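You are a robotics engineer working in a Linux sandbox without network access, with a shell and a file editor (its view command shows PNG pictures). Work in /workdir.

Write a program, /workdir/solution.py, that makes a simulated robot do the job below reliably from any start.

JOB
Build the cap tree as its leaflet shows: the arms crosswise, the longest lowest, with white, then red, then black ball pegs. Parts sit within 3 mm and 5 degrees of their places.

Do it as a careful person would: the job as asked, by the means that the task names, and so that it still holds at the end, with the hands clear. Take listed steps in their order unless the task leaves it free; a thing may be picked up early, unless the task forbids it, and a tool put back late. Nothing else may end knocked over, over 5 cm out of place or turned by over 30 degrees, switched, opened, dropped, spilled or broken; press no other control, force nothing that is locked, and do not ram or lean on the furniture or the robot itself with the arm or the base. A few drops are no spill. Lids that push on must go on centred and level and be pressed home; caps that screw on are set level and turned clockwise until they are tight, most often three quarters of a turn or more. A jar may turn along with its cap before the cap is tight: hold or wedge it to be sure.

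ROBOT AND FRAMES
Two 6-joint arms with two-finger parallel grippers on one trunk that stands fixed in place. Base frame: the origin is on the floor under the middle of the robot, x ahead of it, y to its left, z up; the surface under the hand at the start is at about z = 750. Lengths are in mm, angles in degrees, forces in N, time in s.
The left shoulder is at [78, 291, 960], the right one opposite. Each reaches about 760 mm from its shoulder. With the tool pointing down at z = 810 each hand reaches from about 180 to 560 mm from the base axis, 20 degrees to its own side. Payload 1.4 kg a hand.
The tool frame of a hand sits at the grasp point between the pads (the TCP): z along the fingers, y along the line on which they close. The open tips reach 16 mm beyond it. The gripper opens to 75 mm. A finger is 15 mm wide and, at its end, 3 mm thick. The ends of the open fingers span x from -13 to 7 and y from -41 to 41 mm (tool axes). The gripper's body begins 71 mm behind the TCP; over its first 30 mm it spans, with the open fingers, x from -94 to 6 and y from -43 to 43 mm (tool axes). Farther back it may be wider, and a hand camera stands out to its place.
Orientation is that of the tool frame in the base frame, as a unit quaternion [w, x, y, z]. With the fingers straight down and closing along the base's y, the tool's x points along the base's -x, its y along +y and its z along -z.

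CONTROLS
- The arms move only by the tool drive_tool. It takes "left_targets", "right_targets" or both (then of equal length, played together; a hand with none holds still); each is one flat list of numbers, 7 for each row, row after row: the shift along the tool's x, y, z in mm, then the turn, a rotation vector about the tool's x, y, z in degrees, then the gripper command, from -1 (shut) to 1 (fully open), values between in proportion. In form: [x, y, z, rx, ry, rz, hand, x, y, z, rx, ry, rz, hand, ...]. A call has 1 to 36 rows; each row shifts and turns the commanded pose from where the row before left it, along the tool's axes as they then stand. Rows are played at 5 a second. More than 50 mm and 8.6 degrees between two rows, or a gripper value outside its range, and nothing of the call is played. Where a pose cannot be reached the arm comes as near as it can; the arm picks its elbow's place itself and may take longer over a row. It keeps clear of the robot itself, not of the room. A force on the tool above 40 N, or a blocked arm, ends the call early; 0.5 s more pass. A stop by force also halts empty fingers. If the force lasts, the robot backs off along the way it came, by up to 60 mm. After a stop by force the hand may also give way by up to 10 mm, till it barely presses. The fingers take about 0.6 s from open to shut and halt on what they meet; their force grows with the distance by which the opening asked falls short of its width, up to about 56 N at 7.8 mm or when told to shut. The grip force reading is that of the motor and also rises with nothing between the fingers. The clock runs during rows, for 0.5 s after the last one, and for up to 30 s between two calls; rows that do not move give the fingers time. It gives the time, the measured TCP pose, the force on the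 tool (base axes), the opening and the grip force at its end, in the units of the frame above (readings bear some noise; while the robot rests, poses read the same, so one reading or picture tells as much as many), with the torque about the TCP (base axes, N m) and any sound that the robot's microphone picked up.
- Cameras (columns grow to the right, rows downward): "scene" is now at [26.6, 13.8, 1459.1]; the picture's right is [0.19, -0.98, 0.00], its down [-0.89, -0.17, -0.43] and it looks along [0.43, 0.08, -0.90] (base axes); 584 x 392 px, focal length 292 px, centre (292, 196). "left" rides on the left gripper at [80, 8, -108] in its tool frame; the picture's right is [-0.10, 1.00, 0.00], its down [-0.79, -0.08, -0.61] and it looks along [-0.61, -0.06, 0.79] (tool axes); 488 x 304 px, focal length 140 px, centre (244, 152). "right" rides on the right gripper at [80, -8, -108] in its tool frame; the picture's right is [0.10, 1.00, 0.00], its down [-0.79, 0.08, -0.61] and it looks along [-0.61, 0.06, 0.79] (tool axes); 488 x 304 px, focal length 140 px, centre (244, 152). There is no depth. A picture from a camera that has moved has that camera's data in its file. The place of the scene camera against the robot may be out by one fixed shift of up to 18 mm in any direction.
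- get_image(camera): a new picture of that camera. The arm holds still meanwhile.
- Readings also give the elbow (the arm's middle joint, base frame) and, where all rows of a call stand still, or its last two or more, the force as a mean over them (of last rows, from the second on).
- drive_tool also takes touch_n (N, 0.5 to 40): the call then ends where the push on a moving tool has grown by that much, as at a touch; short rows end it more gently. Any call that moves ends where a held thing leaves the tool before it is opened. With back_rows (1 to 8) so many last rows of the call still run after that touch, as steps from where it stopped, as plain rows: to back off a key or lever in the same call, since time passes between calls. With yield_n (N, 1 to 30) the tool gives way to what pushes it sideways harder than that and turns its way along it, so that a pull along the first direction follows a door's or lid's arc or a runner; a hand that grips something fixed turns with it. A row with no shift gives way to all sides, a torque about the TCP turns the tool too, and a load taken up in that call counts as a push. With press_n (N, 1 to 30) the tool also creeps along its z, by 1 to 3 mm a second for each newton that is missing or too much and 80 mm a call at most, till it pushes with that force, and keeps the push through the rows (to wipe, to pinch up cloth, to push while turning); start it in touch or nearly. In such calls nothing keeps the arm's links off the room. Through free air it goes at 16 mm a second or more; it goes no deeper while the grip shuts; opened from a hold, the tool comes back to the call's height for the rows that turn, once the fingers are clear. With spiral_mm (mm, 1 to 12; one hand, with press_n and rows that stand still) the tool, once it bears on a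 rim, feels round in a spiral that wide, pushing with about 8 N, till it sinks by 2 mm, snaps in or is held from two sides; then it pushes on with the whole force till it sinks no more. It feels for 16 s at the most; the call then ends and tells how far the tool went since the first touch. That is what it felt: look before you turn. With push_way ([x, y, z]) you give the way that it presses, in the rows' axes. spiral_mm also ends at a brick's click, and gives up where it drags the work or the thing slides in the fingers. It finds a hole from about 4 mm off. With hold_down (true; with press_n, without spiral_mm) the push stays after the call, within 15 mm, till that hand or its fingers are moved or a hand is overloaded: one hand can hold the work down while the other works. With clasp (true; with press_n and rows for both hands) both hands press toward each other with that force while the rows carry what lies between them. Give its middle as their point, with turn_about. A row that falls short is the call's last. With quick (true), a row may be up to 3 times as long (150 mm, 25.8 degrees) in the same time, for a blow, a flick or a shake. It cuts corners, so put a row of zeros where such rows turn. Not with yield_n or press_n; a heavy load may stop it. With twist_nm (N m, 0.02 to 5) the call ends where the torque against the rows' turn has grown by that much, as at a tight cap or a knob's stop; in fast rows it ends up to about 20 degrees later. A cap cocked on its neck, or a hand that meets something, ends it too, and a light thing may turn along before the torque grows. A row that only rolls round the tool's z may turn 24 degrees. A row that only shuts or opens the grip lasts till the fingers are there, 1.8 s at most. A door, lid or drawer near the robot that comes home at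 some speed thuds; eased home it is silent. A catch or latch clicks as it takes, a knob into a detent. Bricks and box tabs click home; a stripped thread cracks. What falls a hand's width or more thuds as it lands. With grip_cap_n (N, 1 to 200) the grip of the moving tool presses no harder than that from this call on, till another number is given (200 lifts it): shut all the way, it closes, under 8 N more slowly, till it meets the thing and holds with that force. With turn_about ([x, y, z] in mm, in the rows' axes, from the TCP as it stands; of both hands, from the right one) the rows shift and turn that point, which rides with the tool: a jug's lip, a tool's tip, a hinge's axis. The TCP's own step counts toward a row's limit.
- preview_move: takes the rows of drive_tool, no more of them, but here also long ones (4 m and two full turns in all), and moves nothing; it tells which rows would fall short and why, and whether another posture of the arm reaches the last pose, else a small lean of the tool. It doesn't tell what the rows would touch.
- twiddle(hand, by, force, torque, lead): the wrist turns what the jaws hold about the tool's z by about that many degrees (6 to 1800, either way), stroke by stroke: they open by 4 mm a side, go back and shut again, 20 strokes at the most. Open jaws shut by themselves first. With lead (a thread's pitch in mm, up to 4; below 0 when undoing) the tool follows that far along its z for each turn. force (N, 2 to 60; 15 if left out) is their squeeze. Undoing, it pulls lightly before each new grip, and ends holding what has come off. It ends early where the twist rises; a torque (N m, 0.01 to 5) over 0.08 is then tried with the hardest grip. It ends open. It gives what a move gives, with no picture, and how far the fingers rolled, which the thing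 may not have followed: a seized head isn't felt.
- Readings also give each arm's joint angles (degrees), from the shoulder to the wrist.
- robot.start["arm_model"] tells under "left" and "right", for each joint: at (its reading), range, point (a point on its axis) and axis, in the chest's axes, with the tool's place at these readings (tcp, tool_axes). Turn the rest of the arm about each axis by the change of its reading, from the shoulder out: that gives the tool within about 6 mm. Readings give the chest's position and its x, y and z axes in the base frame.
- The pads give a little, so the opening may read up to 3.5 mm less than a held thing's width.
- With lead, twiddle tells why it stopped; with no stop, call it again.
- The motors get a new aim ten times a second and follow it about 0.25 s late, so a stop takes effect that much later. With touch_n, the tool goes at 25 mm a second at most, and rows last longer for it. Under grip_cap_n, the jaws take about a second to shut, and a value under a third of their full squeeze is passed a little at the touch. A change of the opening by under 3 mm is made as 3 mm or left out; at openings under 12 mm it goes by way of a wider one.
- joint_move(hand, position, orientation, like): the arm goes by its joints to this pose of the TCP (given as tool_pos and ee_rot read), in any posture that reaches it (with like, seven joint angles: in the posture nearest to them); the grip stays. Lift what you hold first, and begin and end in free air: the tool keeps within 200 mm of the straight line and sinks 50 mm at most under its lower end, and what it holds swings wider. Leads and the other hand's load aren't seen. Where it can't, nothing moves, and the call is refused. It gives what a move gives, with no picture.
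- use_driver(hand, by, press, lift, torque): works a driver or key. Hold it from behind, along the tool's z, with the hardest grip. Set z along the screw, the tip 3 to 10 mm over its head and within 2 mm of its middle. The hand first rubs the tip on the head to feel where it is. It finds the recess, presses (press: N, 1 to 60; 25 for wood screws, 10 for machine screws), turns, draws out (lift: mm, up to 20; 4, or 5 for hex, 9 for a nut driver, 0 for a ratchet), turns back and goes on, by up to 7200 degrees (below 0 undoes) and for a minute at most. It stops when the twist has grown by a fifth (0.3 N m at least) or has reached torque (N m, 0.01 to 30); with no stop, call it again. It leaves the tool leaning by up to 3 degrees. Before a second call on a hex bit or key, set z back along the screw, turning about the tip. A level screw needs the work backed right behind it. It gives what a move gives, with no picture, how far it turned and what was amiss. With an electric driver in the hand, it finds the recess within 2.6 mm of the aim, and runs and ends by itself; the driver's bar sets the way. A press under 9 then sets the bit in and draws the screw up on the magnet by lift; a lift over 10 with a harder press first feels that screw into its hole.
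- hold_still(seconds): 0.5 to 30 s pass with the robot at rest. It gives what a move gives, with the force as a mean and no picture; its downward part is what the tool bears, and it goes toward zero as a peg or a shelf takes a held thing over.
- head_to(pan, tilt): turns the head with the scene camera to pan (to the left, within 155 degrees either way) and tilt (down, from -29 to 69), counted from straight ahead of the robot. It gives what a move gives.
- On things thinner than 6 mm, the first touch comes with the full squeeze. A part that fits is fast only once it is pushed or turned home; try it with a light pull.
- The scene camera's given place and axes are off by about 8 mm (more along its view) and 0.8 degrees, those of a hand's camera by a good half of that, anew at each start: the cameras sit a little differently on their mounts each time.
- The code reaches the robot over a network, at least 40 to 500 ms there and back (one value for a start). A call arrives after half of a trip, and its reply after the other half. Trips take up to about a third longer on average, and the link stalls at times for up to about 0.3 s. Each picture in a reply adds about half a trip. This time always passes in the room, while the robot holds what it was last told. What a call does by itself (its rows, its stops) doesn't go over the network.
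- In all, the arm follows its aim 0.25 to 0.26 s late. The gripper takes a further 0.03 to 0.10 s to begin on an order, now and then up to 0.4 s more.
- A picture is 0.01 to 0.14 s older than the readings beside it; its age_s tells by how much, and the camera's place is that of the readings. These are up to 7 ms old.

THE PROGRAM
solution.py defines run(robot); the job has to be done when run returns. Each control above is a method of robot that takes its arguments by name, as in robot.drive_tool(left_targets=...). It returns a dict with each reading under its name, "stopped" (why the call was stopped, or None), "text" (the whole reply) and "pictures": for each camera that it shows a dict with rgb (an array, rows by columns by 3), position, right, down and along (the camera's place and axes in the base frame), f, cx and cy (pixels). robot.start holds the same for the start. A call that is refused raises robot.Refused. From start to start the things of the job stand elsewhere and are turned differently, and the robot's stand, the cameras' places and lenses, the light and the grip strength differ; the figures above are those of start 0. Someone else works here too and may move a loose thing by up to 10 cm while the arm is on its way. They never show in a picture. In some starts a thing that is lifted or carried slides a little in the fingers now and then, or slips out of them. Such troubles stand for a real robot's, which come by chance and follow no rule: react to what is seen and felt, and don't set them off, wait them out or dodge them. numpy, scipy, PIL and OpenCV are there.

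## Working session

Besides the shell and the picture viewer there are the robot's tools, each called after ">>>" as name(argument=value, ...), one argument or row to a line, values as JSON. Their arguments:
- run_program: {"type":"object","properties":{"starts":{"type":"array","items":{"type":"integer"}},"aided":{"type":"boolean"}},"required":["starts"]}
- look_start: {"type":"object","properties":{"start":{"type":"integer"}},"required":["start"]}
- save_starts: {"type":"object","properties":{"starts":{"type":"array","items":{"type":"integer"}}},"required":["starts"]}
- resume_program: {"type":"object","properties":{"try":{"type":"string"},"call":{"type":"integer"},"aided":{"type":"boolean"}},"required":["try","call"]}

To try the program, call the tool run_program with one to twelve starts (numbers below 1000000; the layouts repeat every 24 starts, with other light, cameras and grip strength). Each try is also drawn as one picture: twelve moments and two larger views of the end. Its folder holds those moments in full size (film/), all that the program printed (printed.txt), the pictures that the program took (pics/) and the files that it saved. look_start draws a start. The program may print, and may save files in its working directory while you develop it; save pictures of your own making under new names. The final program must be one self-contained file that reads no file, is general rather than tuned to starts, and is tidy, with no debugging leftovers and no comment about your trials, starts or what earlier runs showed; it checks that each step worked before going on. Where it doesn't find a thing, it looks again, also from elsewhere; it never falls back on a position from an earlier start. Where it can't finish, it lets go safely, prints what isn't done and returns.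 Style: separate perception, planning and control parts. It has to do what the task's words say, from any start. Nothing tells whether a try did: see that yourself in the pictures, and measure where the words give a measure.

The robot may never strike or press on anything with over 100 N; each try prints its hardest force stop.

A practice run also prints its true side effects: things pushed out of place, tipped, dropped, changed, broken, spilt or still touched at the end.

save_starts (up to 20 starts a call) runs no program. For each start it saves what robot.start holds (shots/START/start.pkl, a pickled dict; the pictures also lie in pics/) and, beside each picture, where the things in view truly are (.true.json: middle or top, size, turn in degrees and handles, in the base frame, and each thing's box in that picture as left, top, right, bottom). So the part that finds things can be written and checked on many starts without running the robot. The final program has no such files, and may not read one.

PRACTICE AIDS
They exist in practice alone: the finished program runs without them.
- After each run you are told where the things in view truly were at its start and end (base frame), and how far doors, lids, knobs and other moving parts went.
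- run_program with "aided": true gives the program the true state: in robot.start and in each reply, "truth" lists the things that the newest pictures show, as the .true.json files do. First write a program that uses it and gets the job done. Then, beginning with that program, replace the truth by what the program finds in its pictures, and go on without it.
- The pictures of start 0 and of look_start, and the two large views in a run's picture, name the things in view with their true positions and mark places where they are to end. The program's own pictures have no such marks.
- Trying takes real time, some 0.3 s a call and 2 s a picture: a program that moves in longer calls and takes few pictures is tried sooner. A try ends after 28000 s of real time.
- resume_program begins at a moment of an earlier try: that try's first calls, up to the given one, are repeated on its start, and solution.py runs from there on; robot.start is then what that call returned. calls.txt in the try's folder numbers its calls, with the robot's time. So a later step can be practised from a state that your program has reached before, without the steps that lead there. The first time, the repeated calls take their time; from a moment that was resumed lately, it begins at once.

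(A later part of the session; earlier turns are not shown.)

>>> run_program(
  starts=[72,75,79,80,81,83,84,85,88,92],
  aided=true,
)

```text
start 72: the program ran to its end; ended at 1202 s after 618 calls; force stops 0; side effects: none; picture: runs/028_start72/film.png
truly, at the start (base frame, mm): tree foot middle [343.0, 88.0, 819.0], turned 94.0 degrees; long arm middle [365.0, 330.0, 765.0], turned 0.0 degrees; ball peg middle [241.0, -175.0, 788.0], turned 180.0 degrees; ball peg middle [299.0, -159.0, 788.0], turned -15.0 degrees; trunk block middle [539.0, 105.0, 810.0], turned 120.0 degrees; medium arm middle [365.0, 395.0, 765.0], turned 0.0 degrees; ball peg middle [384.0, -45.0, 790.0], turned -90.0 degrees; ball peg middle [182.0, -102.0, 780.0], turned 139.0 degrees; trunk block middle [454.0, -180.0, 810.0], turned 5.0 degrees; short arm middle [365.0, 265.0, 765.0], turned 0.0 degrees; ball peg middle [590.0, -109.0, 766.0], turned -59.0 degrees; ball peg middle [312.0, -45.0, 790.0], turned -90.0 degrees; tree top middle [517.0, -189.0, 796.0], turned -179.0 degrees; cap tree board middle [365.0, 120.0, 761.0], turned -90.0 degrees; cap brush middle [459.0, -328.0, 766.0], turned -62.0 degrees; lint roller roll middle [472.0, -507.0, 776.0], turned to 0.0 degrees (shut 0.0, open 360.0)
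truly, at the end (base frame, mm): tree foot middle [343.0, 88.0, 819.0], turned 94.0 degrees; long arm middle [343.0, 88.0, 855.0], turned 4.0 degrees; ball peg middle [487.0, 99.0, 879.0], turned -89.0 degrees; ball peg middle [199.0, 77.0, 879.0], turned 95.0 degrees; trunk block middle [343.0, 88.0, 1000.0], turned 94.0 degrees; medium arm middle [343.0, 88.0, 941.0], turned -86.0 degrees; ball peg middle [351.0, -26.0, 965.0], turned -142.0 degrees; ball peg middle [335.0, 202.0, 965.0], turned 10.0 degrees; trunk block middle [343.0, 88.0, 914.0], turned 95.0 degrees; short arm middle [343.0, 88.0, 1027.0], turned 4.0 degrees; ball peg middle [426.0, 94.0, 1051.0], turned -126.0 degrees; ball peg middle [259.0, 82.0, 1051.0], turned -125.0 degrees; tree top middle [343.0, 88.0, 1072.0], turned -87.0 degrees; lint roller roll middle [472.0, -507.0, 776.0], turned to 0.0 degrees (shut 0.0, open 360.0); cap brush middle [459.0, -328.0, 766.0], turned -62.0 degrees; lint roller middle [465.0, -558.0, 776.0], turned 82.0 degrees
truly, parts that move: lint roller roll turns from 0 (shut) to 360 (open) degrees: 0 at the start, 0 to 0 on the way, 0 at the end
Shifted: the block lies otherwise than thought.
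Misplaced: the block is not where it was.
Trouble: the red peg is not seen in the hand.
The cap tree is built.
pics 169 t 1819

start 75: the program ran to its end; ended at 1392 s after 628 calls; force stops 0; side effects: none; picture: runs/028_start75/film.png
truly, at the start (base frame, mm): tree foot middle [433.0, 41.0, 819.0], turned 172.0 degrees; long arm middle [528.0, 275.0, 765.0], turned -3.0 degrees; ball peg middle [381.0, -92.0, 790.0], turned -93.0 degrees; ball peg middle [448.0, -171.0, 790.0], turned -93.0 degrees; trunk block middle [681.0, 98.0, 810.0], turned -145.0 degrees; medium arm middle [532.0, 339.0, 765.0], turned -3.0 degrees; ball peg middle [558.0, -153.0, 788.0], turned 135.0 degrees; ball peg middle [388.0, -232.0, 788.0], turned -145.0 degrees; trunk block middle [654.0, -151.0, 810.0], turned 41.0 degrees; short arm middle [525.0, 193.0, 765.0], turned -176.0 degrees; ball peg middle [453.0, -238.0, 788.0], turned 61.0 degrees; ball peg middle [453.0, -97.0, 790.0], turned -93.0 degrees; tree top middle [595.0, -232.0, 796.0], turned 4.0 degrees; box lid middle [663.0, 558.0, 850.0], turned -88.0 degrees; baseball cap middle [672.0, 564.0, 799.0], its own corners [[523.0, 630.0, 765.0], [533.0, 480.0, 763.0], [743.0, 488.0, 765.0], [800.0, 657.0, 812.0]], 68% lying open; baseball cap middle [694.0, 555.0, 824.0], its own corners [[565.0, 634.0, 788.0], [565.0, 491.0, 777.0], [773.0, 480.0, 810.0], [770.0, 616.0, 832.0]], 71% lying open
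truly, at the end (base frame, mm): tree foot middle [433.0, 41.0, 819.0], turned 173.0 degrees; long arm middle [433.0, 41.0, 855.0], turned -7.0 degrees; ball peg middle [576.0, 24.0, 879.0], turned -145.0 degrees; ball peg middle [290.0, 58.0, 879.0], turned -153.0 degrees; trunk block middle [711.0, 156.0, 771.0], turned -3.0 degrees; medium arm middle [433.0, 41.0, 941.0], turned -97.0 degrees; ball peg middle [558.0, -153.0, 788.0], turned 135.0 degrees; ball peg middle [388.0, -232.0, 788.0], turned -145.0 degrees; trunk block middle [433.0, 41.0, 914.0], turned 83.0 degrees; short arm middle [575.0, 147.0, 765.0], turned 117.0 degrees; ball peg middle [453.0, -238.0, 788.0], turned 61.0 degrees; ball peg middle [453.0, -97.0, 790.0], turned -93.0 degrees; tree top middle [595.0, -232.0, 796.0], turned 4.0 degrees; cap brush middle [609.0, -378.0, 766.0], turned -62.0 degrees
truly, parts that move: lint roller roll turns from 0 (shut) to 360 (open) degrees: 0 at the start, 0 to 0 on the way, 0 at the end
Shifted: the long arm lies otherwise than thought.
Trouble: the long arm does not go into its seat.
Shifted: the long arm lies otherwise than thought.
Misplaced: no way to bring the block to its place.
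Misplaced: no way to bring the block to its place.
Misplaced: no way to bring the block to its place.
Misplaced: no way to bring the block to its place.
Misplaced: no way to bring the block to its place.
Misplaced: no way to bring the block to its place.
Misplaced: no way to bring the block to its place.
Misplaced: no way to bring the block to its place.
Misplaced: no way to bring the block to its place.
Misplaced: no way to bring the block to its place.
Misplaced: no way to bring the block to its place.
Misplaced: no way to bring the block to its place.
Misplaced: no way to bring the block to its place.
Misplaced: no way to bring the block to its place.
Misplaced: no way to bring the block to its place.
Misplaced: no way to bring the block to its place.
Misplaced: no way to bring the block to its place.
Misplaced: no way to bring the block to its place.
Not done: block, red peg, red peg, short arm, top, black peg, black peg.
pics 195 t 1842

start 79: the program ran to its end; ended at 866 s after 543 calls; force stops 0; side effects: none; picture: runs/028_start79/film.png
truly, at the start (base frame, mm): tree foot middle [486.0, 59.0, 819.0], turned -61.0 degrees; long arm middle [515.0, 280.0, 765.0], turned 0.0 degrees; ball peg middle [471.0, -207.0, 788.0], turned -93.0 degrees; ball peg middle [549.0, -251.0, 780.0], turned 62.0 degrees; trunk block middle [689.0, -54.0, 810.0], turned -148.0 degrees; medium arm middle [515.0, 345.0, 765.0], turned 0.0 degrees; ball peg middle [534.0, -95.0, 790.0], turned -90.0 degrees; ball peg middle [409.0, -206.0, 788.0], turned -76.0 degrees; trunk block middle [640.0, -130.0, 810.0], turned -90.0 degrees; short arm middle [515.0, 215.0, 765.0], turned 0.0 degrees; ball peg middle [534.0, -170.0, 790.0], turned -90.0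 degrees; ball peg middle [347.0, -251.0, 780.0], turned 121.0 degrees; tree top middle [646.0, -223.0, 796.0], turned -2.0 degrees; box lid middle [663.0, 558.0, 850.0], turned -88.0 degrees; baseball cap middle [672.0, 564.0, 799.0], its own corners [[523.0, 630.0, 765.0], [533.0, 480.0, 763.0], [743.0, 488.0, 765.0], [800.0, 657.0, 812.0]], 68% lying open; lint roller roll middle [622.0, -557.0, 776.0], turned to 0.0 degrees (shut 0.0, open 360.0)
truly, at the end (base frame, mm): tree foot middle [486.0, 59.0, 819.0], turned -61.0 degrees; long arm middle [486.0, 59.0, 855.0], turned -60.0 degrees; ball peg middle [557.0, -67.0, 879.0], turned -16.0 degrees; ball peg middle [415.0, 184.0, 879.0], turned -175.0 degrees; trunk block middle [486.0, 58.0, 1000.0], turned -150.0 degrees; medium arm middle [486.0, 59.0, 941.0], turned 30.0 degrees; ball peg middle [387.0, 2.0, 965.0], turned -166.0 degrees; ball peg middle [585.0, 115.0, 965.0], turned -31.0 degrees; trunk block middle [486.0, 59.0, 914.0], turned -60.0 degrees; short arm middle [486.0, 58.0, 1027.0], turned -60.0 degrees; ball peg middle [528.0, -15.0, 1051.0], turned -47.0 degrees; ball peg middle [444.0, 131.0, 1051.0], turned 146.0 degrees; tree top middle [486.0, 58.0, 1072.0], turned 30.0 degrees; cap brush middle [609.0, -378.0, 766.0], turned -62.0 degrees; lint roller roll middle [622.0, -557.0, 776.0], turned to 0.0 degrees (shut 0.0, open 360.0)
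truly, parts that move: lint roller roll turns from 0 (shut) to 360 (open) degrees: 0 at the start, 0 to 0 on the way, 0 at the end
The cap tree is built.
pics 140 t 1406

start 80: the simulator could not run this start; take another

start 81: the program ran to its end; ended at 1146 s after 763 calls; force stops 0; side effects: none; picture: runs/028_start81/film.png
truly, at the start (base frame, mm): tree foot middle [325.0, 141.0, 819.0], turned 171.0 degrees; long arm middle [370.0, 380.0, 765.0], turned -1.0 degrees; ball peg middle [236.0, 8.0, 790.0], turned -91.0 degrees; ball peg middle [202.0, -128.0, 788.0], turned 45.0 degrees; trunk block middle [475.0, 27.0, 810.0], turned 109.0 degrees; medium arm middle [371.0, 445.0, 765.0], turned -1.0 degrees; ball peg middle [307.0, -127.0, 788.0], turned -171.0 degrees; ball peg middle [385.0, -137.0, 788.0], turned 167.0 degrees; trunk block middle [450.0, -47.0, 810.0], turned 72.0 degrees; short arm middle [368.0, 315.0, 765.0], turned -1.0 degrees; ball peg middle [378.0, -70.0, 790.0], turned -91.0 degrees; ball peg middle [308.0, 6.0, 790.0], turned -91.0 degrees; tree top middle [463.0, -116.0, 796.0], turned 80.0 degrees; cap tree board middle [365.0, 170.0, 761.0], turned -91.0 degrees; cap brush middle [459.0, -278.0, 766.0], turned -62.0 degrees; cap tree leaflet middle [676.0, 71.0, 883.0], turned -90.0 degrees
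truly, at the end (base frame, mm): tree foot middle [326.0, 141.0, 819.0], turned 172.0 degrees; long arm middle [326.0, 141.0, 855.0], turned -8.0 degrees; ball peg middle [184.0, 161.0, 879.0], turned -124.0 degrees; ball peg middle [469.0, 120.0, 879.0], turned 117.0 degrees; trunk block middle [327.0, 141.0, 1000.0], turned 82.0 degrees; medium arm middle [326.0, 141.0, 941.0], turned -98.0 degrees; ball peg middle [343.0, 254.0, 965.0], turned -11.0 degrees; ball peg middle [310.0, 29.0, 965.0], turned -101.0 degrees; trunk block middle [327.0, 141.0, 914.0], turned -9.0 degrees; short arm middle [327.0, 141.0, 1027.0], turned -7.0 degrees; ball peg middle [410.0, 130.0, 1051.0], turned -139.0 degrees; ball peg middle [243.0, 152.0, 1051.0], turned -138.0 degrees; tree top middle [327.0, 141.0, 1072.0], turned 82.0 degrees; lint roller roll middle [472.0, -457.0, 776.0], turned to 0.0 degrees (shut 0.0, open 360.0); lint roller middle [465.0, -508.0, 776.0], turned 82.0 degrees; cap brush middle [459.0, -278.0, 766.0], turned -62.0 degrees
truly, parts that move: lint roller roll turns from 0 (shut) to 360 (open) degrees: 0 at the start, 0 to 0 on the way, 0 at the end
Shifted: the long arm lies otherwise than thought.
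Trouble: the long arm does not go into its seat.
Shifted: the long arm lies otherwise than thought.
Trouble: the black peg is not seen in the hand.
The cap tree is built.
pics 192 t 1849

start 83: the program ran to its end; ended at 1023 s after 657 calls; force stops 0; side effects: none; picture: runs/028_start83/film.png
truly, at the start (base frame, mm): tree foot middle [401.0, 50.0, 819.0], turned 162.0 degrees; long arm middle [515.0, 280.0, 765.0], turned 0.0 degrees; ball peg middle [389.0, -246.0, 780.0], turned -62.0 degrees; ball peg middle [462.0, -170.0, 790.0], turned -90.0 degrees; trunk block middle [657.0, -35.0, 810.0], turned 151.0 degrees; medium arm middle [515.0, 345.0, 765.0], turned 0.0 degrees; ball peg middle [534.0, -95.0, 790.0], turned -90.0 degrees; ball peg middle [578.0, -203.0, 788.0], turned -92.0 degrees; trunk block middle [608.0, -117.0, 810.0], turned -11.0 degrees; short arm middle [515.0, 215.0, 765.0], turned 0.0 degrees; ball peg middle [488.0, -238.0, 788.0], turned -12.0 degrees; ball peg middle [332.0, -158.0, 780.0], turned 27.0 degrees; tree top middle [659.0, -217.0, 796.0], turned -176.0 degrees; cap tree board middle [515.0, 70.0, 761.0], turned -90.0 degrees
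truly, at the end (base frame, mm): tree foot middle [401.0, 50.0, 819.0], turned 163.0 degrees; long arm middle [401.0, 51.0, 855.0], turned -107.0 degrees; ball peg middle [444.0, 188.0, 879.0], turned 17.0 degrees; ball peg middle [358.0, -87.0, 879.0], turned 166.0 degrees; trunk block middle [401.0, 51.0, 914.0], turned 163.0 degrees; medium arm middle [401.0, 50.0, 941.0], turned -17.0 degrees; ball peg middle [510.0, 18.0, 965.0], turned -83.0 degrees; ball peg middle [292.0, 83.0, 965.0], turned -43.0 degrees; trunk block middle [401.0, 51.0, 1000.0], turned 74.0 degrees; short arm middle [401.0, 51.0, 1027.0], turned 74.0 degrees; ball peg middle [377.0, -30.0, 1051.0], turned 11.0 degrees; ball peg middle [424.0, 132.0, 1051.0], turned -17.0 degrees; tree top middle [401.0, 51.0, 1072.0], turned -106.0 degrees; cap brush middle [609.0, -378.0, 766.0], turned -62.0 degrees
truly, parts that move: lint roller roll turns from 0 (shut) to 360 (open) degrees: 0 at the start, 0 to 0 on the way, 0 at the end
Misplaced: the medium arm slipped out of the fingers.
Shifted: the short arm lies otherwise than thought.
Shifted: the short arm lies otherwise than thought.
Shifted: the short arm lies otherwise than thought.
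Shifted: the short arm sits badly in the hand.
The cap tree is built.
pics 173 t 1579

start 84: the program ran to its end; ended at 1223 s after 718 calls; force stops 0; side effects: none; picture: runs/028_start84/film.png
truly, at the start (base frame, mm): tree foot middle [474.0, 23.0, 819.0], turned -80.0 degrees; long arm middle [515.0, 265.0, 765.0], turned -2.0 degrees; ball peg middle [380.0, -106.0, 790.0], turned -92.0 degrees; ball peg middle [416.0, -236.0, 788.0], turned 0.0 degrees; trunk block middle [655.0, -11.0, 810.0], turned -143.0 degrees; medium arm middle [479.0, 355.0, 765.0], turned 17.0 degrees; ball peg middle [524.0, -110.0, 790.0], turned -92.0 degrees; ball peg middle [346.0, -222.0, 788.0], turned -130.0 degrees; trunk block middle [656.0, -133.0, 810.0], turned 150.0 degrees; short arm middle [513.0, 200.0, 765.0], turned -2.0 degrees; ball peg middle [558.0, -241.0, 788.0], turned -65.0 degrees; ball peg middle [481.0, -260.0, 770.0], turned 148.0 degrees; tree top middle [627.0, -223.0, 796.0], turned -92.0 degrees; box lid middle [663.0, 558.0, 850.0], turned -88.0 degrees; baseball cap middle [672.0, 564.0, 799.0], its own corners [[523.0, 630.0, 765.0], [533.0, 480.0, 763.0], [743.0, 488.0, 765.0], [800.0, 657.0, 812.0]], 68% lying open; baseball cap middle [669.0, 564.0, 796.0], its own corners [[533.0, 636.0, 756.0], [539.0, 482.0, 756.0], [747.0, 503.0, 764.0], [748.0, 638.0, 766.0]], 70% lying open
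truly, at the end (base frame, mm): tree foot middle [434.0, 30.0, 819.0], turned -57.0 degrees; long arm middle [434.0, 30.0, 855.0], turned -57.0 degrees; ball peg middle [356.0, 151.0, 879.0], turned -112.0 degrees; ball peg middle [512.0, -91.0, 879.0], turned 14.0 degrees; trunk block middle [434.0, 30.0, 914.0], turned -58.0 degrees; medium arm middle [434.0, 31.0, 941.0], turned 32.0 degrees; ball peg middle [338.0, -30.0, 965.0], turned -151.0 degrees; ball peg middle [531.0, 91.0, 965.0], turned -94.0 degrees; trunk block middle [434.0, 30.0, 1000.0], turned -148.0 degrees; short arm middle [434.0, 30.0, 1027.0], turned -57.0 degrees; ball peg middle [479.0, -40.0, 1051.0], turned -10.0 degrees; ball peg middle [389.0, 101.0, 1051.0], turned 86.0 degrees; tree top middle [434.0, 30.0, 1072.0], turned -58.0 degrees; cap brush middle [609.0, -378.0, 766.0], turned -62.0 degrees
truly, parts that move: lint roller roll turns from 0 (shut) to 360 (open) degrees: 0 at the start, 0 to 0 on the way, 0 at the end
Shifted: the long arm lies otherwise than thought.
Trouble: the long arm does not go into its seat.
Shifted: the long arm lies otherwise than thought.
The cap tree is built.
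pics 183 t 1858

start 85: the program ran to its end; ended at 1001 s after 560 calls; force stops 0; side effects: none; picture: runs/028_start85/film.png
truly, at the start (base frame, mm): tree foot middle [404.0, 158.0, 819.0], turned -44.0 degrees; long arm middle [465.0, 380.0, 765.0], turned 0.0 degrees; ball peg middle [430.0, -158.0, 780.0], turned -127.0 degrees; ball peg middle [343.0, -137.0, 788.0], turned -156.0 degrees; trunk block middle [618.0, 253.0, 810.0], turned 36.0 degrees; medium arm middle [404.0, 444.0, 765.0], turned -2.0 degrees; ball peg middle [484.0, 5.0, 790.0], turned -90.0 degrees; ball peg middle [558.0, -227.0, 766.0], turned 38.0 degrees; trunk block middle [611.0, 7.0, 810.0], turned 168.0 degrees; short arm middle [465.0, 315.0, 765.0], turned 0.0 degrees; ball peg middle [484.0, -70.0, 790.0], turned -90.0 degrees; ball peg middle [412.0, 5.0, 790.0], turned -90.0 degrees; tree top middle [616.0, -102.0, 796.0], turned -44.0 degrees; cap tree board middle [465.0, 170.0, 761.0], turned -90.0 degrees; cap brush middle [557.0, -279.0, 766.0], turned -60.0 degrees
truly, at the end (base frame, mm): tree foot middle [403.0, 158.0, 819.0], turned -42.0 degrees; long arm middle [403.0, 158.0, 855.0], turned -42.0 degrees; ball peg middle [296.0, 255.0, 879.0], turned -128.0 degrees; ball peg middle [510.0, 62.0, 879.0], turned -72.0 degrees; trunk block middle [404.0, 158.0, 1000.0], turned 48.0 degrees; medium arm middle [403.0, 158.0, 941.0], turned 48.0 degrees; ball peg middle [479.0, 243.0, 965.0], turned 173.0 degrees; ball peg middle [327.0, 73.0, 965.0], turned -168.0 degrees; trunk block middle [403.0, 158.0, 914.0], turned 138.0 degrees; short arm middle [404.0, 158.0, 1027.0], turned -42.0 degrees; ball peg middle [466.0,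 102.0, 1051.0], turned -69.0 degrees; ball peg middle [341.0, 214.0, 1051.0], turned -134.0 degrees; tree top middle [403.0, 158.0, 1072.0], turned -42.0 degrees; lint roller middle [565.0, -508.0, 776.0], turned 82.0 degrees; lint roller roll middle [572.0, -457.0, 776.0], turned to 0.0 degrees (shut 0.0, open 360.0); cap tree board middle [465.0, 170.0, 761.0], turned -90.0 degrees
truly, parts that move: lint roller roll turns from 0 (shut) to 360 (open) degrees: 0 at the start, 0 to 0 on the way, 0 at the end
Misplaced: not found: red peg.
Shifted: the long arm lies otherwise than thought.
Trouble: the right hand met something.
Misplaced: the red peg is not where it was.
The cap tree is built.
pics 155 t 1466

start 88: the program ran to its end; ended at 827 s after 450 calls; force stops 0; side effects: none; picture: runs/028_start88/film.png
truly, at the start (base frame, mm): tree foot middle [394.0, -12.0, 819.0], turned -91.0 degrees; long arm middle [415.0, 230.0, 765.0], turned 0.0 degrees; ball peg middle [290.0, -145.0, 790.0], turned -90.0 degrees; ball peg middle [380.0, -297.0, 780.0], turned -103.0 degrees; trunk block middle [569.0, 74.0, 810.0], turned -147.0 degrees; medium arm middle [415.0, 295.0, 765.0], turned 0.0 degrees; ball peg middle [564.0, -218.0, 788.0], turned -134.0 degrees; ball peg middle [433.0, -440.0, 766.0], turned -119.0 degrees; trunk block middle [507.0, -159.0, 810.0], turned 83.0 degrees; short arm middle [415.0, 165.0, 765.0], turned 0.0 degrees; ball peg middle [434.0, -220.0, 790.0], turned -90.0 degrees; ball peg middle [362.0, -145.0, 790.0], turned -90.0 degrees; tree top middle [317.0, -340.0, 772.0], turned -161.0 degrees; cap tree board middle [415.0, 20.0, 761.0], turned -90.0 degrees; cap brush middle [509.0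, -428.0, 766.0], turned -62.0 degrees
truly, at the end (base frame, mm): tree foot middle [394.0, -12.0, 819.0], turned -90.0 degrees; long arm middle [394.0, -12.0, 855.0], turned -1.0 degrees; ball peg middle [250.0, -10.0, 879.0], turned 4.0 degrees; ball peg middle [538.0, -15.0, 879.0], turned -47.0 degrees; trunk block middle [394.0, -12.0, 1000.0], turned -91.0 degrees; medium arm middle [394.0, -12.0, 941.0], turned -90.0 degrees; ball peg middle [393.0, -126.0, 965.0], turned -66.0 degrees; ball peg middle [396.0, 102.0, 965.0], turned -163.0 degrees; trunk block middle [394.0, -12.0, 914.0], turned 0.0 degrees; short arm middle [395.0, -12.0, 1027.0], turned -1.0 degrees; ball peg middle [311.0, -11.0, 1051.0], turned -126.0 degrees; ball peg middle [478.0, -14.0, 1051.0], turned -56.0 degrees; tree top middle [395.0, -12.0, 1072.0], turned -90.0 degrees; box lid middle [563.0, 508.0, 850.0], turned -88.0 degrees; cap brush middle [513.0, -431.0, 766.0], turned -66.0 degrees; baseball cap middle [572.0, 514.0, 799.0], its own corners [[423.0, 580.0, 765.0], [433.0, 430.0, 763.0], [643.0, 438.0, 765.0], [700.0, 607.0, 812.0]], 68% lying open
truly, parts that move: lint roller roll turns from 0 (shut) to 360 (open) degrees: 0 at the start, 0 to 0 on the way, 0 at the end
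The cap tree is built.
pics 123 t 1251

start 92: the program ran to its end; ended at 1104 s after 617 calls; force stops 0; side effects: none; picture: runs/028_start92/film.png
truly, at the start (base frame, mm): tree foot middle [389.0, -27.0, 819.0], turned -90.0 degrees; long arm middle [369.0, 183.0, 765.0], turned 0.0 degrees; ball peg middle [243.0, -192.0, 790.0], turned -90.0 degrees; ball peg middle [315.0, -267.0, 790.0], turned -90.0 degrees; trunk block middle [537.0, -96.0, 810.0], turned -135.0 degrees; medium arm middle [388.0, 268.0, 765.0], turned 173.0 degrees; ball peg middle [453.0, -241.0, 788.0], turned 92.0 degrees; ball peg middle [240.0, -466.0, 766.0], turned -175.0 degrees; trunk block middle [375.0, -334.0, 810.0], turned 27.0 degrees; short arm middle [369.0, 118.0, 765.0], turned 0.0 degrees; ball peg middle [305.0, -347.0, 780.0], turned -90.0 degrees; ball peg middle [315.0, -192.0, 790.0], turned -90.0 degrees; tree top middle [510.0, -311.0, 796.0], turned -50.0 degrees; cap tree board middle [369.0, -27.0, 761.0], turned -90.0 degrees; cap brush middle [459.0, -478.0, 766.0], turned -62.0 degrees; cap tree leaflet middle [687.0, 57.0, 883.0], turned -88.0 degrees
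truly, at the end (base frame, mm): tree foot middle [388.0, -28.0, 819.0], turned -88.0 degrees; long arm middle [388.0, -28.0, 855.0], turned 2.0 degrees; ball peg middle [244.0, -32.0, 879.0], turned -166.0 degrees; ball peg middle [532.0, -24.0, 879.0], turned -123.0 degrees; trunk block middle [388.0, -28.0, 914.0], turned -177.0 degrees; medium arm middle [388.0, -28.0, 941.0], turned 93.0 degrees; ball peg middle [394.0, -142.0, 965.0], turned 99.0 degrees; ball peg middle [383.0, 86.0, 965.0], turned 132.0 degrees; trunk block middle [388.0, -28.0, 1000.0], turned 93.0 degrees; short arm middle [388.0, -27.0, 1027.0], turned 3.0 degrees; ball peg middle [471.0, -23.0, 1051.0], turned 107.0 degrees; ball peg middle [304.0, -32.0, 1051.0], turned -93.0 degrees; tree top middle [388.0, -28.0, 1072.0], turned 3.0 degrees; box lid middle [513.0, 458.0, 850.0], turned -88.0 degrees; cap brush middle [459.0, -478.0, 766.0], turned -62.0 degrees; baseball cap middle [522.0, 464.0, 799.0], its own corners [[373.0, 530.0, 765.0], [383.0, 380.0, 763.0], [593.0, 388.0, 765.0], [650.0, 557.0, 812.0]], 68% lying open
truly, parts that move: lint roller roll turns from 0 (shut) to 360 (open) degrees: 0 at the start, 0 to 0 on the way, 0 at the end
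Misplaced: something has been moved.
Misplaced: not found: black peg.
Trouble: the left arm met something on its way.
The cap tree is built.
pics 173 t 1638
```

```bash
cd /workdir && export OMP_NUM_THREADS=1 && python3 sm.py 028 | cut -c1-260 | head -150
```

```text
028_start72 bb:l3.6S (re block here @10) 
   [the block lies otherwise than thought @10] bb:l3.6S 
   [the block is not where it was @11] bb:l8.3S la:l0.2 x bb:r0.0 wp:l0.0 wp:r0.0 x x x x ma:l0.4 bb:r1.8 rp:l12.1S 
   [the red peg is not seen in the hand @90] rp:l20.0S x x x rp:l0.0 rp:r3.4 x sa:l4.0 tt:r0.5 bp:r2.3 bp:r8.6S bp:r4.8 
   TRUE yaw 0.4/0.0 0.0/0.1 0.1/0.3 tilt 0 unmatched 0 foot -0.3 
   TRUE strict 0.0 0.0 1.1 1.1 0.0 0.0 0.6 0.6 0.0 0.1 0.5 0.9 | n=12 worst 2.3mm 1.7deg
028_start75 la:l0.2 (re long arm @9) 
   [the long arm lies otherwise than thought @9] la:l2.2 x x x x x x x x x x x x x x x 
   [the long arm does not go into its seat @44] la:l7.8S <gone block [672.  115.3 799.8] @48> sa:l4.5S la:l3.5 (re long arm @61) 
   [the long arm lies otherwise than thought @61] la:l2.3 bb:r1.2 wp:l0.6 wp:r0.0 ma:l1.0 x 
   [no way to bring the block to its place @109] 
   [no way to bring the block to its place @114] 
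   TRUE yaw 0.2/0.7 tilt 0 unmatched 0 foot 1.3 
   TRUE strict 0.0 0.0 0.7 0.7 0.0 | n=5 worst 2.8mm 1.0deg
028_start79 sa:l5.5S la:l0.4 (re long arm @18) bb:r0.2 wp:r0.3 wp:r1.1 x ma:l2.5 bb:r7.3 rp:l1.4 x x rp:r1.7 x sa:l2.0 tt:r1.2 bp:l1.0 bp:r2.0 (re black peg @131) 
   TRUE yaw 0.5/0.4 0.7/-0.0 0.9/0.6 tilt 0 unmatched 0 foot 0.7 
   TRUE strict 0.0 0.0 1.3 1.6 0.0 1.0 1.1 1.9 1.0 1.0 2.0 1.5 | n=12 worst 3.0mm 2.2deg
028_start81 la:l0.2 (re long arm @9) 
   [the long arm lies otherwise than thought @9] la:l2.2 (re long arm @16) x x (re long arm @20) x x (re long arm @23) x x x x 
   [slid @32] x x x x x x x x x x x x x x x 
   [the long arm does not go into its seat @64] la:l4.7S la:l1.2 (re long arm @68) 
   [the long arm lies otherwise than thought @68] la:l3.6 bb:l0.0 wp:l1.6 x wp:r0.0 ma:l0.8 bb:l0.3 rp:l0.0 rp:r0.0 sa:l4.7 tt:l0.1 bp:r3.8 
   [the black peg is not seen in the hand @167] bp:r7.2S bp:r2.1 bp:l0.3 
   TRUE yaw -0.2/0.5 -0.3/-0.1 0.5/0.9 tilt 0 unmatched 0 foot -1.2 
   TRUE strict 0.0 1.0 1.1 0.8 0.0 1.0 1.2 1.0 1.0 1.0 0.9 1.2 | n=12 worst 2.3mm 1.8deg
028_start83 sa:r9.2S la:l0.3 bb:l1.4 wp:r0.0 wp:r1.8 ma:l0.7 
   [the medium arm slipped out of the fingers @56] ma:l3.4 (re medium arm @65) x x x bb:r1.6 rp:r1.0 x rp:r0.0 sa:r5.1S (re short arm @109) 
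   [the short arm lies otherwise than thought @109] sa:r6.8S sa:r1.6 (re short arm @116) 
   [the short arm lies otherwise than thought @116] sa:r1.6 (re short arm @117) sa:r2.9 
   [the short arm sits badly in the hand @120] sa:r5.1S sa:r1.6 (re short arm @127) tt:r0.6 bp:l1.6 x x x x bp:r0.5 
   TRUE yaw -0.4/-0.8 0.4/-0.1 0.8/0.7 tilt 0 unmatched 0 foot 0.7 
   TRUE strict 1.0 1.0 1.2 1.1 0.0 1.0 1.4 0.6 1.0 1.0 2.3 0.8 | n=12 worst 2.5mm 1.3deg
028_start84 ff:l0.0 bb:r4.6S rp:r3.8S la:l0.2 (re long arm @26) 
   [the long arm lies otherwise than thought @26] la:l8.0 (re long arm @32) x x x x x x x x x x x x x x x 
   [the long arm does not go into its seat @61] la:l6.4S (re long arm @62) (re long arm @64) la:l2.0 (re long arm @66) 
   [the long arm lies otherwise than thought @66] la:l3.0 (re long arm @70) bb:l1.2 wp:r0.0 wp:l0.0 x ma:l1.8 bb:r0.1 rp:l0.5 x rp:r0.0 sa:l1.8 tt:r1.0 bp:r2.3 bp:r1.3 
   TRUE yaw -0.2/0.4 -0.9/0.0 -0.4/0.6 tilt 0 unmatched 0 foot 0.7 
   TRUE strict 0.0 0.0 0.7 0.7 1.0 0.0 1.8 2.2 0.0 0.1 1.0 1.0 | n=12 worst 2.2mm 1.7deg
028_start85 
   [not found: red peg @10] la:l0.4 (re long arm @19) 
   [the long arm lies otherwise than thought @19] la:l1.7 x x x bb:r6.7 wp:l0.0 wp:l0.5 ma:l0.8 bb:l0.1 rp:r16.3S 
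   [the right hand met something @85] rp:r20.7S 
   [the red peg is not where it was @86] rp:r15.2S rp:l2.1 rp:r2.5 sa:l1.6 tt:r1.7 bp:l0.1 bp:l1.1 
   TRUE yaw -0.0/-0.4 0.2/-0.1 0.1/0.1 tilt 0 unmatched 0 foot 1.0 
   TRUE strict 0.0 0.0 0.6 0.8 0.0 1.0 0.6 0.6 1.0 0.1 0.7 0.8 | n=12 worst 1.5mm 0.9deg
028_start88 la:l0.3 bb:r0.0 wp:r0.5 wp:r0.0 ma:l0.6 bb:l0.1 rp:r1.1 rp:r0.0 x sa:l4.2 tt:r0.6 bp:r0.2 bp:r3.8 
   TRUE yaw -1.0/-0.2 -0.8/0.3 -1.0/-0.2 tilt 0 unmatched 0 foot 1.4 
   TRUE strict 0.0 0.0 3.0 2.1 0.0 0.0 2.1 1.1 1.0 1.0 1.5 2.1 | n=12 worst 1.7mm 1.7deg
028_start92 la:l0.6 bb:r0.3 x wp:r0.6 wp:r0.0 x ma:l8.0S ma:l0.8 bb:r0.0 rp:r4.7S rp:r1.0 
   [something has been moved @81] <gone black peg [ 306.2 -345.9  791.5] @82> 
   [not found: black peg @90] rp:r3.6 rp:r0.0 sa:l5.7 
   [the left arm met something on its way @116] sa:r5.1S sa:r0.9 tt:r0.1 bp:r0.0 bp:r3.2 x x x 
   TRUE yaw -0.4/-0.6 0.8/-0.1 1.1/0.5 tilt 0 unmatched 0 foot 0.1 
   TRUE strict 0.0 0.0 1.1 1.1 0.0 0.0 1.1 2.1 1.0 0.1 1.2 2.3 | n=12 worst 2.5mm 1.0deg
```

```bash
cd /workdir && ls runs | tail -30; wc -l src/*.py; ls runs/028_start75 | head -30
```

```text
024_start62
025_start18
025_start21
025_start25
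025_start54
026_start18
026_start23
026_start29
026_start48
026_start49
026_start50
026_start52
026_start62
027_start18
027_start23
027_start29
027_start48
027_start49
027_start50
027_start52
027_start62
028_start72
028_start75
028_start79
028_start81
028_start83
028_start84
028_start85
028_start88
028_start92
   303 src/a_geometry.py
   115 src/b_robot.py
   261 src/c_vision.py
   181 src/d_belief.py
   234 src/e_tracking.py
   272 src/f_search.py
   209 src/g_room.py
   448 src/h_plans.py
   140 src/j_arms.py
    68 src/k_rig.py
   159 src/l_scout.py
   327 src/m_handling.py
   173 src/n_job.py
  2890 total
calls.txt
film
film.png
log.txt
o001_left.jpg
o002_left.jpg
o003_right.jpg
o004_right.jpg
o005_right.jpg
o006_right.jpg
o007_right.jpg
o008_right.jpg
o009_left.jpg
o010_left.jpg
o011_left.jpg
o012_left.jpg
o013_left.jpg
o014_left.jpg
o015_left.jpg
o016_left.jpg
o017_left.jpg
o018_left.jpg
o019_left.jpg
o020_left.jpg
o021_left.jpg
o022_left.jpg
o023_left.jpg
o024_left.jpg
o025_left.jpg
o026_left.jpg
```

```bash
cd /workdir && head -90 runs/028_start75/log.txt | cut -c1-240
```

```text
play left 7 {} lag [ 0.5  0.5 -0.1 -0.2 -0.3 -0.3] F [ 0.2 -0.7 -0.3] gap 75.10 False
play right 7 {} lag [ 0.6 -0.4 -0.4  0.3 -0.3  0.1] F [ 1.2 -1.   0.6] gap 75.10 False
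   cands medium arm(553,347,763 t3) 0.63 0.94 31; long arm(549,282,764 t6) 0.63 0.91 37; short arm(544,198,766 t4) 0.59 0.84 23; foot(452,49,818 t0) 0.76 0.66 28;
   take in 0.79 medium arm [554. 348. 765.] tilt 0 err [22.   9.   0.  -0.3  0. ]
   take in 0.77 long arm [550.  282.5 765.1] tilt 0 err [22.   7.5  0.1 -0.4  0. ]
   take in 0.72 short arm [544.9 198.6 765.1] tilt 0 err [19.9  5.6  0.1  0.2  0. ]
   take in 0.71 foot [452.7  49.  819. ] tilt 0 err [19.7  8.   0.  -0.5  0. ]
play left 17 {} lag [ 1.6 -0.9  0.5 -0.1 -0.1  0.1] F [-2.   0.5 -0.2] gap 75.10 False
look 1 left t16 reg 0.60 bb:80/96 la:60/92 ff:51/99 ma:69/84 sa:77/87
play left 6 {} lag [ 0.8 -2.   0.6 -0.2 -0.2  0.2] F [1.9 1.1 0.6] gap 75.10 False
look 2 left t20 reg 0.65 bb:87/98 la:56/96 ma:61/92 sa:85/90
play left 20 {} lag [ 0.4 -0.2 -0.6 -0.1  0.   0.1] F [0.3 0.9 1.9] gap 75.10 False
play right 23 {} lag [ 2.   1.1 -1.   0.2  0.1 -0.2] F [-2.3  0.2 -0.9] gap 75.10 False
look 3 right t28 reg 0.52 bb:74/87 ff:59/97!
play right 7 {} lag [-2.  -3.  -0.2  0.2 -0.1 -0.2] F [ 2.5 -0.8  0.7] gap 75.10 False
look 4 right t31 reg 0.60 bb:59/75 ff:71/94
   cands white peg(454,-162,802 t0) 0.88 0.86 22; red peg(395,-223,799 t0) 0.79 0.88 15; white peg(385,-83,801 t0) 0.84 0.83 22; block(660,-139,799 t0) 0.82 0.81 47; red peg(564,-142,799 t0) 0.78 0.79 16; block(683,109,801 t0) 0.80 0.75 33;
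   take in 0.87 white peg [ 454.1 -162.7  801.8] tilt 0 err [ 3.3 -1.9  0.3 -0.   0. ]
   take in 0.83 red peg [ 395.  -223.7  799.8] tilt 0 err [ 4.2 -1.9  0.3  0.   0. ]
   take in 0.83 white peg [385.  -83.7 801.8] tilt 0 err [ 1.2 -1.9  0.3  0.   0.1]
   take in 0.82 block [ 660.2 -139.6  799.8] tilt 0 err [ 3.4  1.3 -0.2 -0.5  0. ]
   take in 0.78 red peg [ 564.3 -142.5  799.8] tilt 0 err [3.6 0.3 0.3 0.  0. ]
   take in 0.77 block [683.1 109.7 799.8] tilt 0 err [-0.7  1.5 -0.2  2.6  0. ]
   take in 0.74 top [ 602.7 -221.7  797.8] tilt 0 err [ 4.9  0.2 -0.3  1.3  0. ]
play right 6 {} lag [-0.4 -1.9 -0.7  0.3  0.1 -0.1] F [0.3 0.  0.8] gap 75.10 False
look 5 right t55 reg 0.66 bb:66/76 ff:67/83 tt:61/99 wp:72/92 rp:82/93 wp:72/72
play right 15 {} lag [ 0.3 -0.9  0.3  0.1  0.1  0.1] F [ 3.7  1.  -0.4] gap 75.10 False
look 6 right t61 reg 0.78 bb:85/71 bb:82/94 tt:74/92 wp:95/99 rp:94/90 rp:76/83
   cands black peg(460,-227,800 t0) 0.66 0.82 22;
   take in 0.74 black peg [ 460.3 -227.   799.8] tilt 0 err [ 4.3 -0.5  0.3  0.   0.1]
play right 10 {} lag [ 1.1  1.6 -0.   0.2  0.2 -0.1] F [2.8 1.6 0.5] gap 75.10 False
look 7 right t67 reg 0.67 bb:71/93 ff:62/98 sa:91/57 bb:82/76 bb:83/87 tt:77/81 wp:71/97 rp:83/87 wp:95/99 rp:86/82 bp:76/80
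play right 15 {} lag [ 1.3 -0.4  0.4  0.4  0.   0.1] F [-1.1  0.7 -0.2] gap 75.10 False
look 8 right t73 reg 0.73 bb:73/86 la:83/57 ff:77/64 ma:51/44 sa:82/55 bb:83/93 bb:71/86 tt:87/96 wp:88/99 wp:64/88 rp:80/79 bp:92/93
   cands black peg(456,-88,801 t0) 0.56 0.80 22;
   take in 0.68 black peg [456.1 -88.8 801.8] tilt 0 err [ 0.6 -0.   0.3 -0.   0.1]
   cands block(637,-405,769 t83) 0.74 0.42 -3;
   cands top(817,-32,784 t0) 0.30 0.43 -1; top(587,-333,775 t74) 0.34 0.35 -12;
PLAN la 0.2 bb 1.2 wp 0.6 wp 0.0 ma 0.8 bb 2.0 rp 0.9 rp 0.0 sa 6.3 tt 0.7 bp 0.5 bp 4.7
MOVE long arm [527.7 283.9 764.9] left cost 0.2 direct griptilt 20 op 51 z [ 34.  -2. -94.] [ 34.  -4. -94.]
play left 3 {} lag [ 0.7  0.  -0.6 -0.   0.   0.1] F [-0.6 -0.3  0.1] gap 52.20 False
play right 15 {} lag [-0.9 -1.9  2.4 -0.2  0.1 -0.2] F [ 0.6 -0.8  0.8] gap 75.10 False
play left 14 {} lag [-0.7  0.7 -0.9 -0.2 -0.1  0.1] F [-3.6 -0.3  0.8] gap 52.20 False
look 9 left t161 reg 0.54 bb:79/96 la:17/54? ff:50/95 ma:89/94 sa:78/81 bb:61/94 bb:83/94 rp:65/66
   recapture long arm here -28.0 0.18 best 2.0 0.52 c0.98 [-51.  -11.   -2.2  -2.9  -0.7  -0.4] True
   confirm q0.56 c0.98 long arm [487.9 272.2 761.7] tilt 2 err None
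TROUBLE the long arm lies otherwise than thought
PLAN la 2.2 bb 1.2 wp 0.5 wp 0.0 ma 0.8 bb 1.8 rp 0.8 rp 0.0 sa 6.3 tt 0.7 bp 0.5 bp 4.7
MOVE long arm [487.9 272.2 761.7] left cost 2.2 direct griptilt 20 op 51 z [ 37.  -6. -93.] [ 33.  -4. -94.]
play left 3 {} lag [-0.8  0.9 -1.  -0.1 -0.1  0.2] F [-1.9  0.4  1.3] gap 52.20 False
play left 2 {} lag [-0.  -1.8  0.4 -0.4 -0.2  0.1] F [ 2.7  0.7 -1.1] gap 52.20 False
look 10 left t201 reg 0.65 bb:76/97 la:52/96 ff:51/94 ma:90/94 sa:80/79 bb:62/92 tt:93/39 rp:65/75
   recapture long arm here 10.8 0.53 best 19.3 0.59 c0.97 [37.6 -2.1  1.2  1.9 -0.7  0.1] False
   confirm q0.53 c0.96 long arm [488.  271.7 761.6] tilt 2 err None
play left 4 {} lag [ 0.6 -0.8 -0.7 -0.2  0.   0.2] F [0.9 0.5 0.4] gap 52.20 False
play left 1 {} lag [-0.2  0.1 -1.2  0.  -0.   0.3] F [-2.1 -0.4 -0.7] gap 52.20 False
look 11 left t205 reg 0.66 bb:79/99 la:54/96 ff:51/88 ma:91/94 sa:76/79 bb:66/90 tt:76/29 rp:58/73
   recapture long arm here 13.9 0.55 best 23.2 0.63 c0.96 [37.9 -2.   1.   1.7 -0.5  0.1] False
   confirm q0.55 c0.97 long arm [486.5 271.  761.3] tilt 2 err None
play left 3 {} lag [ 1.3  0.1 -1.6  0.  -0.2 -0. ] F [ 1.1 -0.2  2.6] gap 52.20 False
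play left 1 {} lag [ 3.1 -0.1 -1.6 -0.1 -0.3 -0.1] F [-2.8 -0.5  3.1] gap 51.80 False
play left 1 {} lag [ 4.5 -0.8 -1.2 -0.3 -0.9 -0.2] F [-3.3 -0.2  4.6] gap 52.20 False
play left 3 {} lag [ 2.2 -1.3 -1.4 -0.4 -0.4 -0.2] F [-2.7  0.   3.9] gap 33.30 False
   askew long arm [-0.3  0.   0.1]
play left 3 {} lag [ 2.4 -1.1  3.7 -0.4 -0.5 -0.1] F [ 1.1 -0.5 -1.3] gap 33.30 False
look 12 left t226 reg 0.72 bb:85/94 ff:49/86 ma:93/94 sa:80/73 bb:61/91 bb:66/95 rp:33/64?
   recapture long arm here 14.5 0.65 best 17.9 0.66 c0.83 [-2.6  1.9  3.4  2.5  2.3 -0. ] False
   held long arm [484.1 271.4 784.2] tilt 0 err None
   local long arm [ 0.  87.6 -2.4]
play left 17 {} lag [ 1.4  1.   0.6 -0.2 -0.5  0.2] F [ 0.7 -0.7 -1. ] gap 33.30 False
look 13 left t236 reg 0.70 bb:72/96 ff:78/99 ma:67/68 sa:80/90 bb:73/76 bb:76/78 tt:62/68 wp:57/90 rp:77/86 wp:74/98 rp:77/81 bp:70/81 bp:74/67
   recapture long arm here 19.5 0.68 best 20.5 0.69 c0.77 [ 1.3 -0.   0.  -0.1 -0.9  0.2] False
   in hand q0.68 c0.76 [ 0.1  0.  -0.4  0.  -0.2  0. ] False
   watch long arm off [-1.3 -0.5 75.1  0.2  0.4 -0.5] bt 0.4 true 0 relerr None
   recapture foot here 24.0 0.79 best 23.9 0.79 c0.99 [ 0.   0.2  0.6 -0.1  0.   0.5] False
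play left 4 {} lag [ 1.  -0.   0.  -0.1 -0.7  0.1] F [ 0.1  0.3 -1.5] gap 33.30 False
look 14 left t241 reg 0.72 bb:70/92 ff:83/99 ma:84/63 sa:83/90 bb:71/87 bb:84/83 tt:68/72 wp:57/91 rp:75/84 wp:77/97 rp:73/81 bp:71/80 bp:69/72
   recapture long arm here 20.5 0.69 best 22.2 0.70 c0.75 [ 1.6 -0.2 -0.3 -0.  -0.3  0.1] False
   in hand q0.69 c0.75 [ 1.1 -0.1 -0.2 -0.1 -0.3  0.1] False
   watch long arm off [-1.1 -0.1 43.2 -0.1  0.2 -0.3] bt 0.3 true 0 relerr None
play left 1 {} lag [ 2.3 -0.6  1.6 -0.4 -0.7  0. ] F [ 3.  -2.1  0.2] gap 33.30 False
play left 1 {} lag [ 1.4 -0.5  0.5 -0.3 -0.5  0.1] F [-0.6  1.4 -2. ] gap 33.30 False
play left 1 {} lag [ 1.9 -0.9  1.4 -0.5 -0.6  0.2] F [ 3.  -2.1 -0.8] gap 33.30 False
look 15 left t248 reg 0.70 bb:66/92 ff:76/98 ma:66/64 sa:82/90 bb:70/87 bb:81/83 tt:64/69 wp:63/90 rp:77/82 wp:74/97 rp:78/85 bp:64/79 bp:69/71
   recapture long arm here 21.9 0.70 best 22.4 0.72 c0.77 [ 5.3 -0.6 -0.2  0.2 -0.4  0.1] False
   in hand q0.70 c0.76 [ 0.2  0.  -0.4 -0.  -0.   0. ] False
   watch long arm off [ 0.1  0.7 35.1  0.1 -0.  -0. ] bt 0.3 true 0 relerr None
play left 1 {} lag [ 2.  -0.7  1.1 -0.5 -0.4  0.3] F [ 3.9 -3.3 -0.8] gap 33.30 False
play left 1 {} lag [ 2.6 -0.8  1.9 -0.5 -0.5  0.1] F [-1.   0.4 -2.7] gap 33.30 False
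play left 1 {} lag [ 2.6 -1.3  2.5 -0.4 -0.6 -0.1] F [-0.4  1.4 -1.6] gap 33.30 False
```

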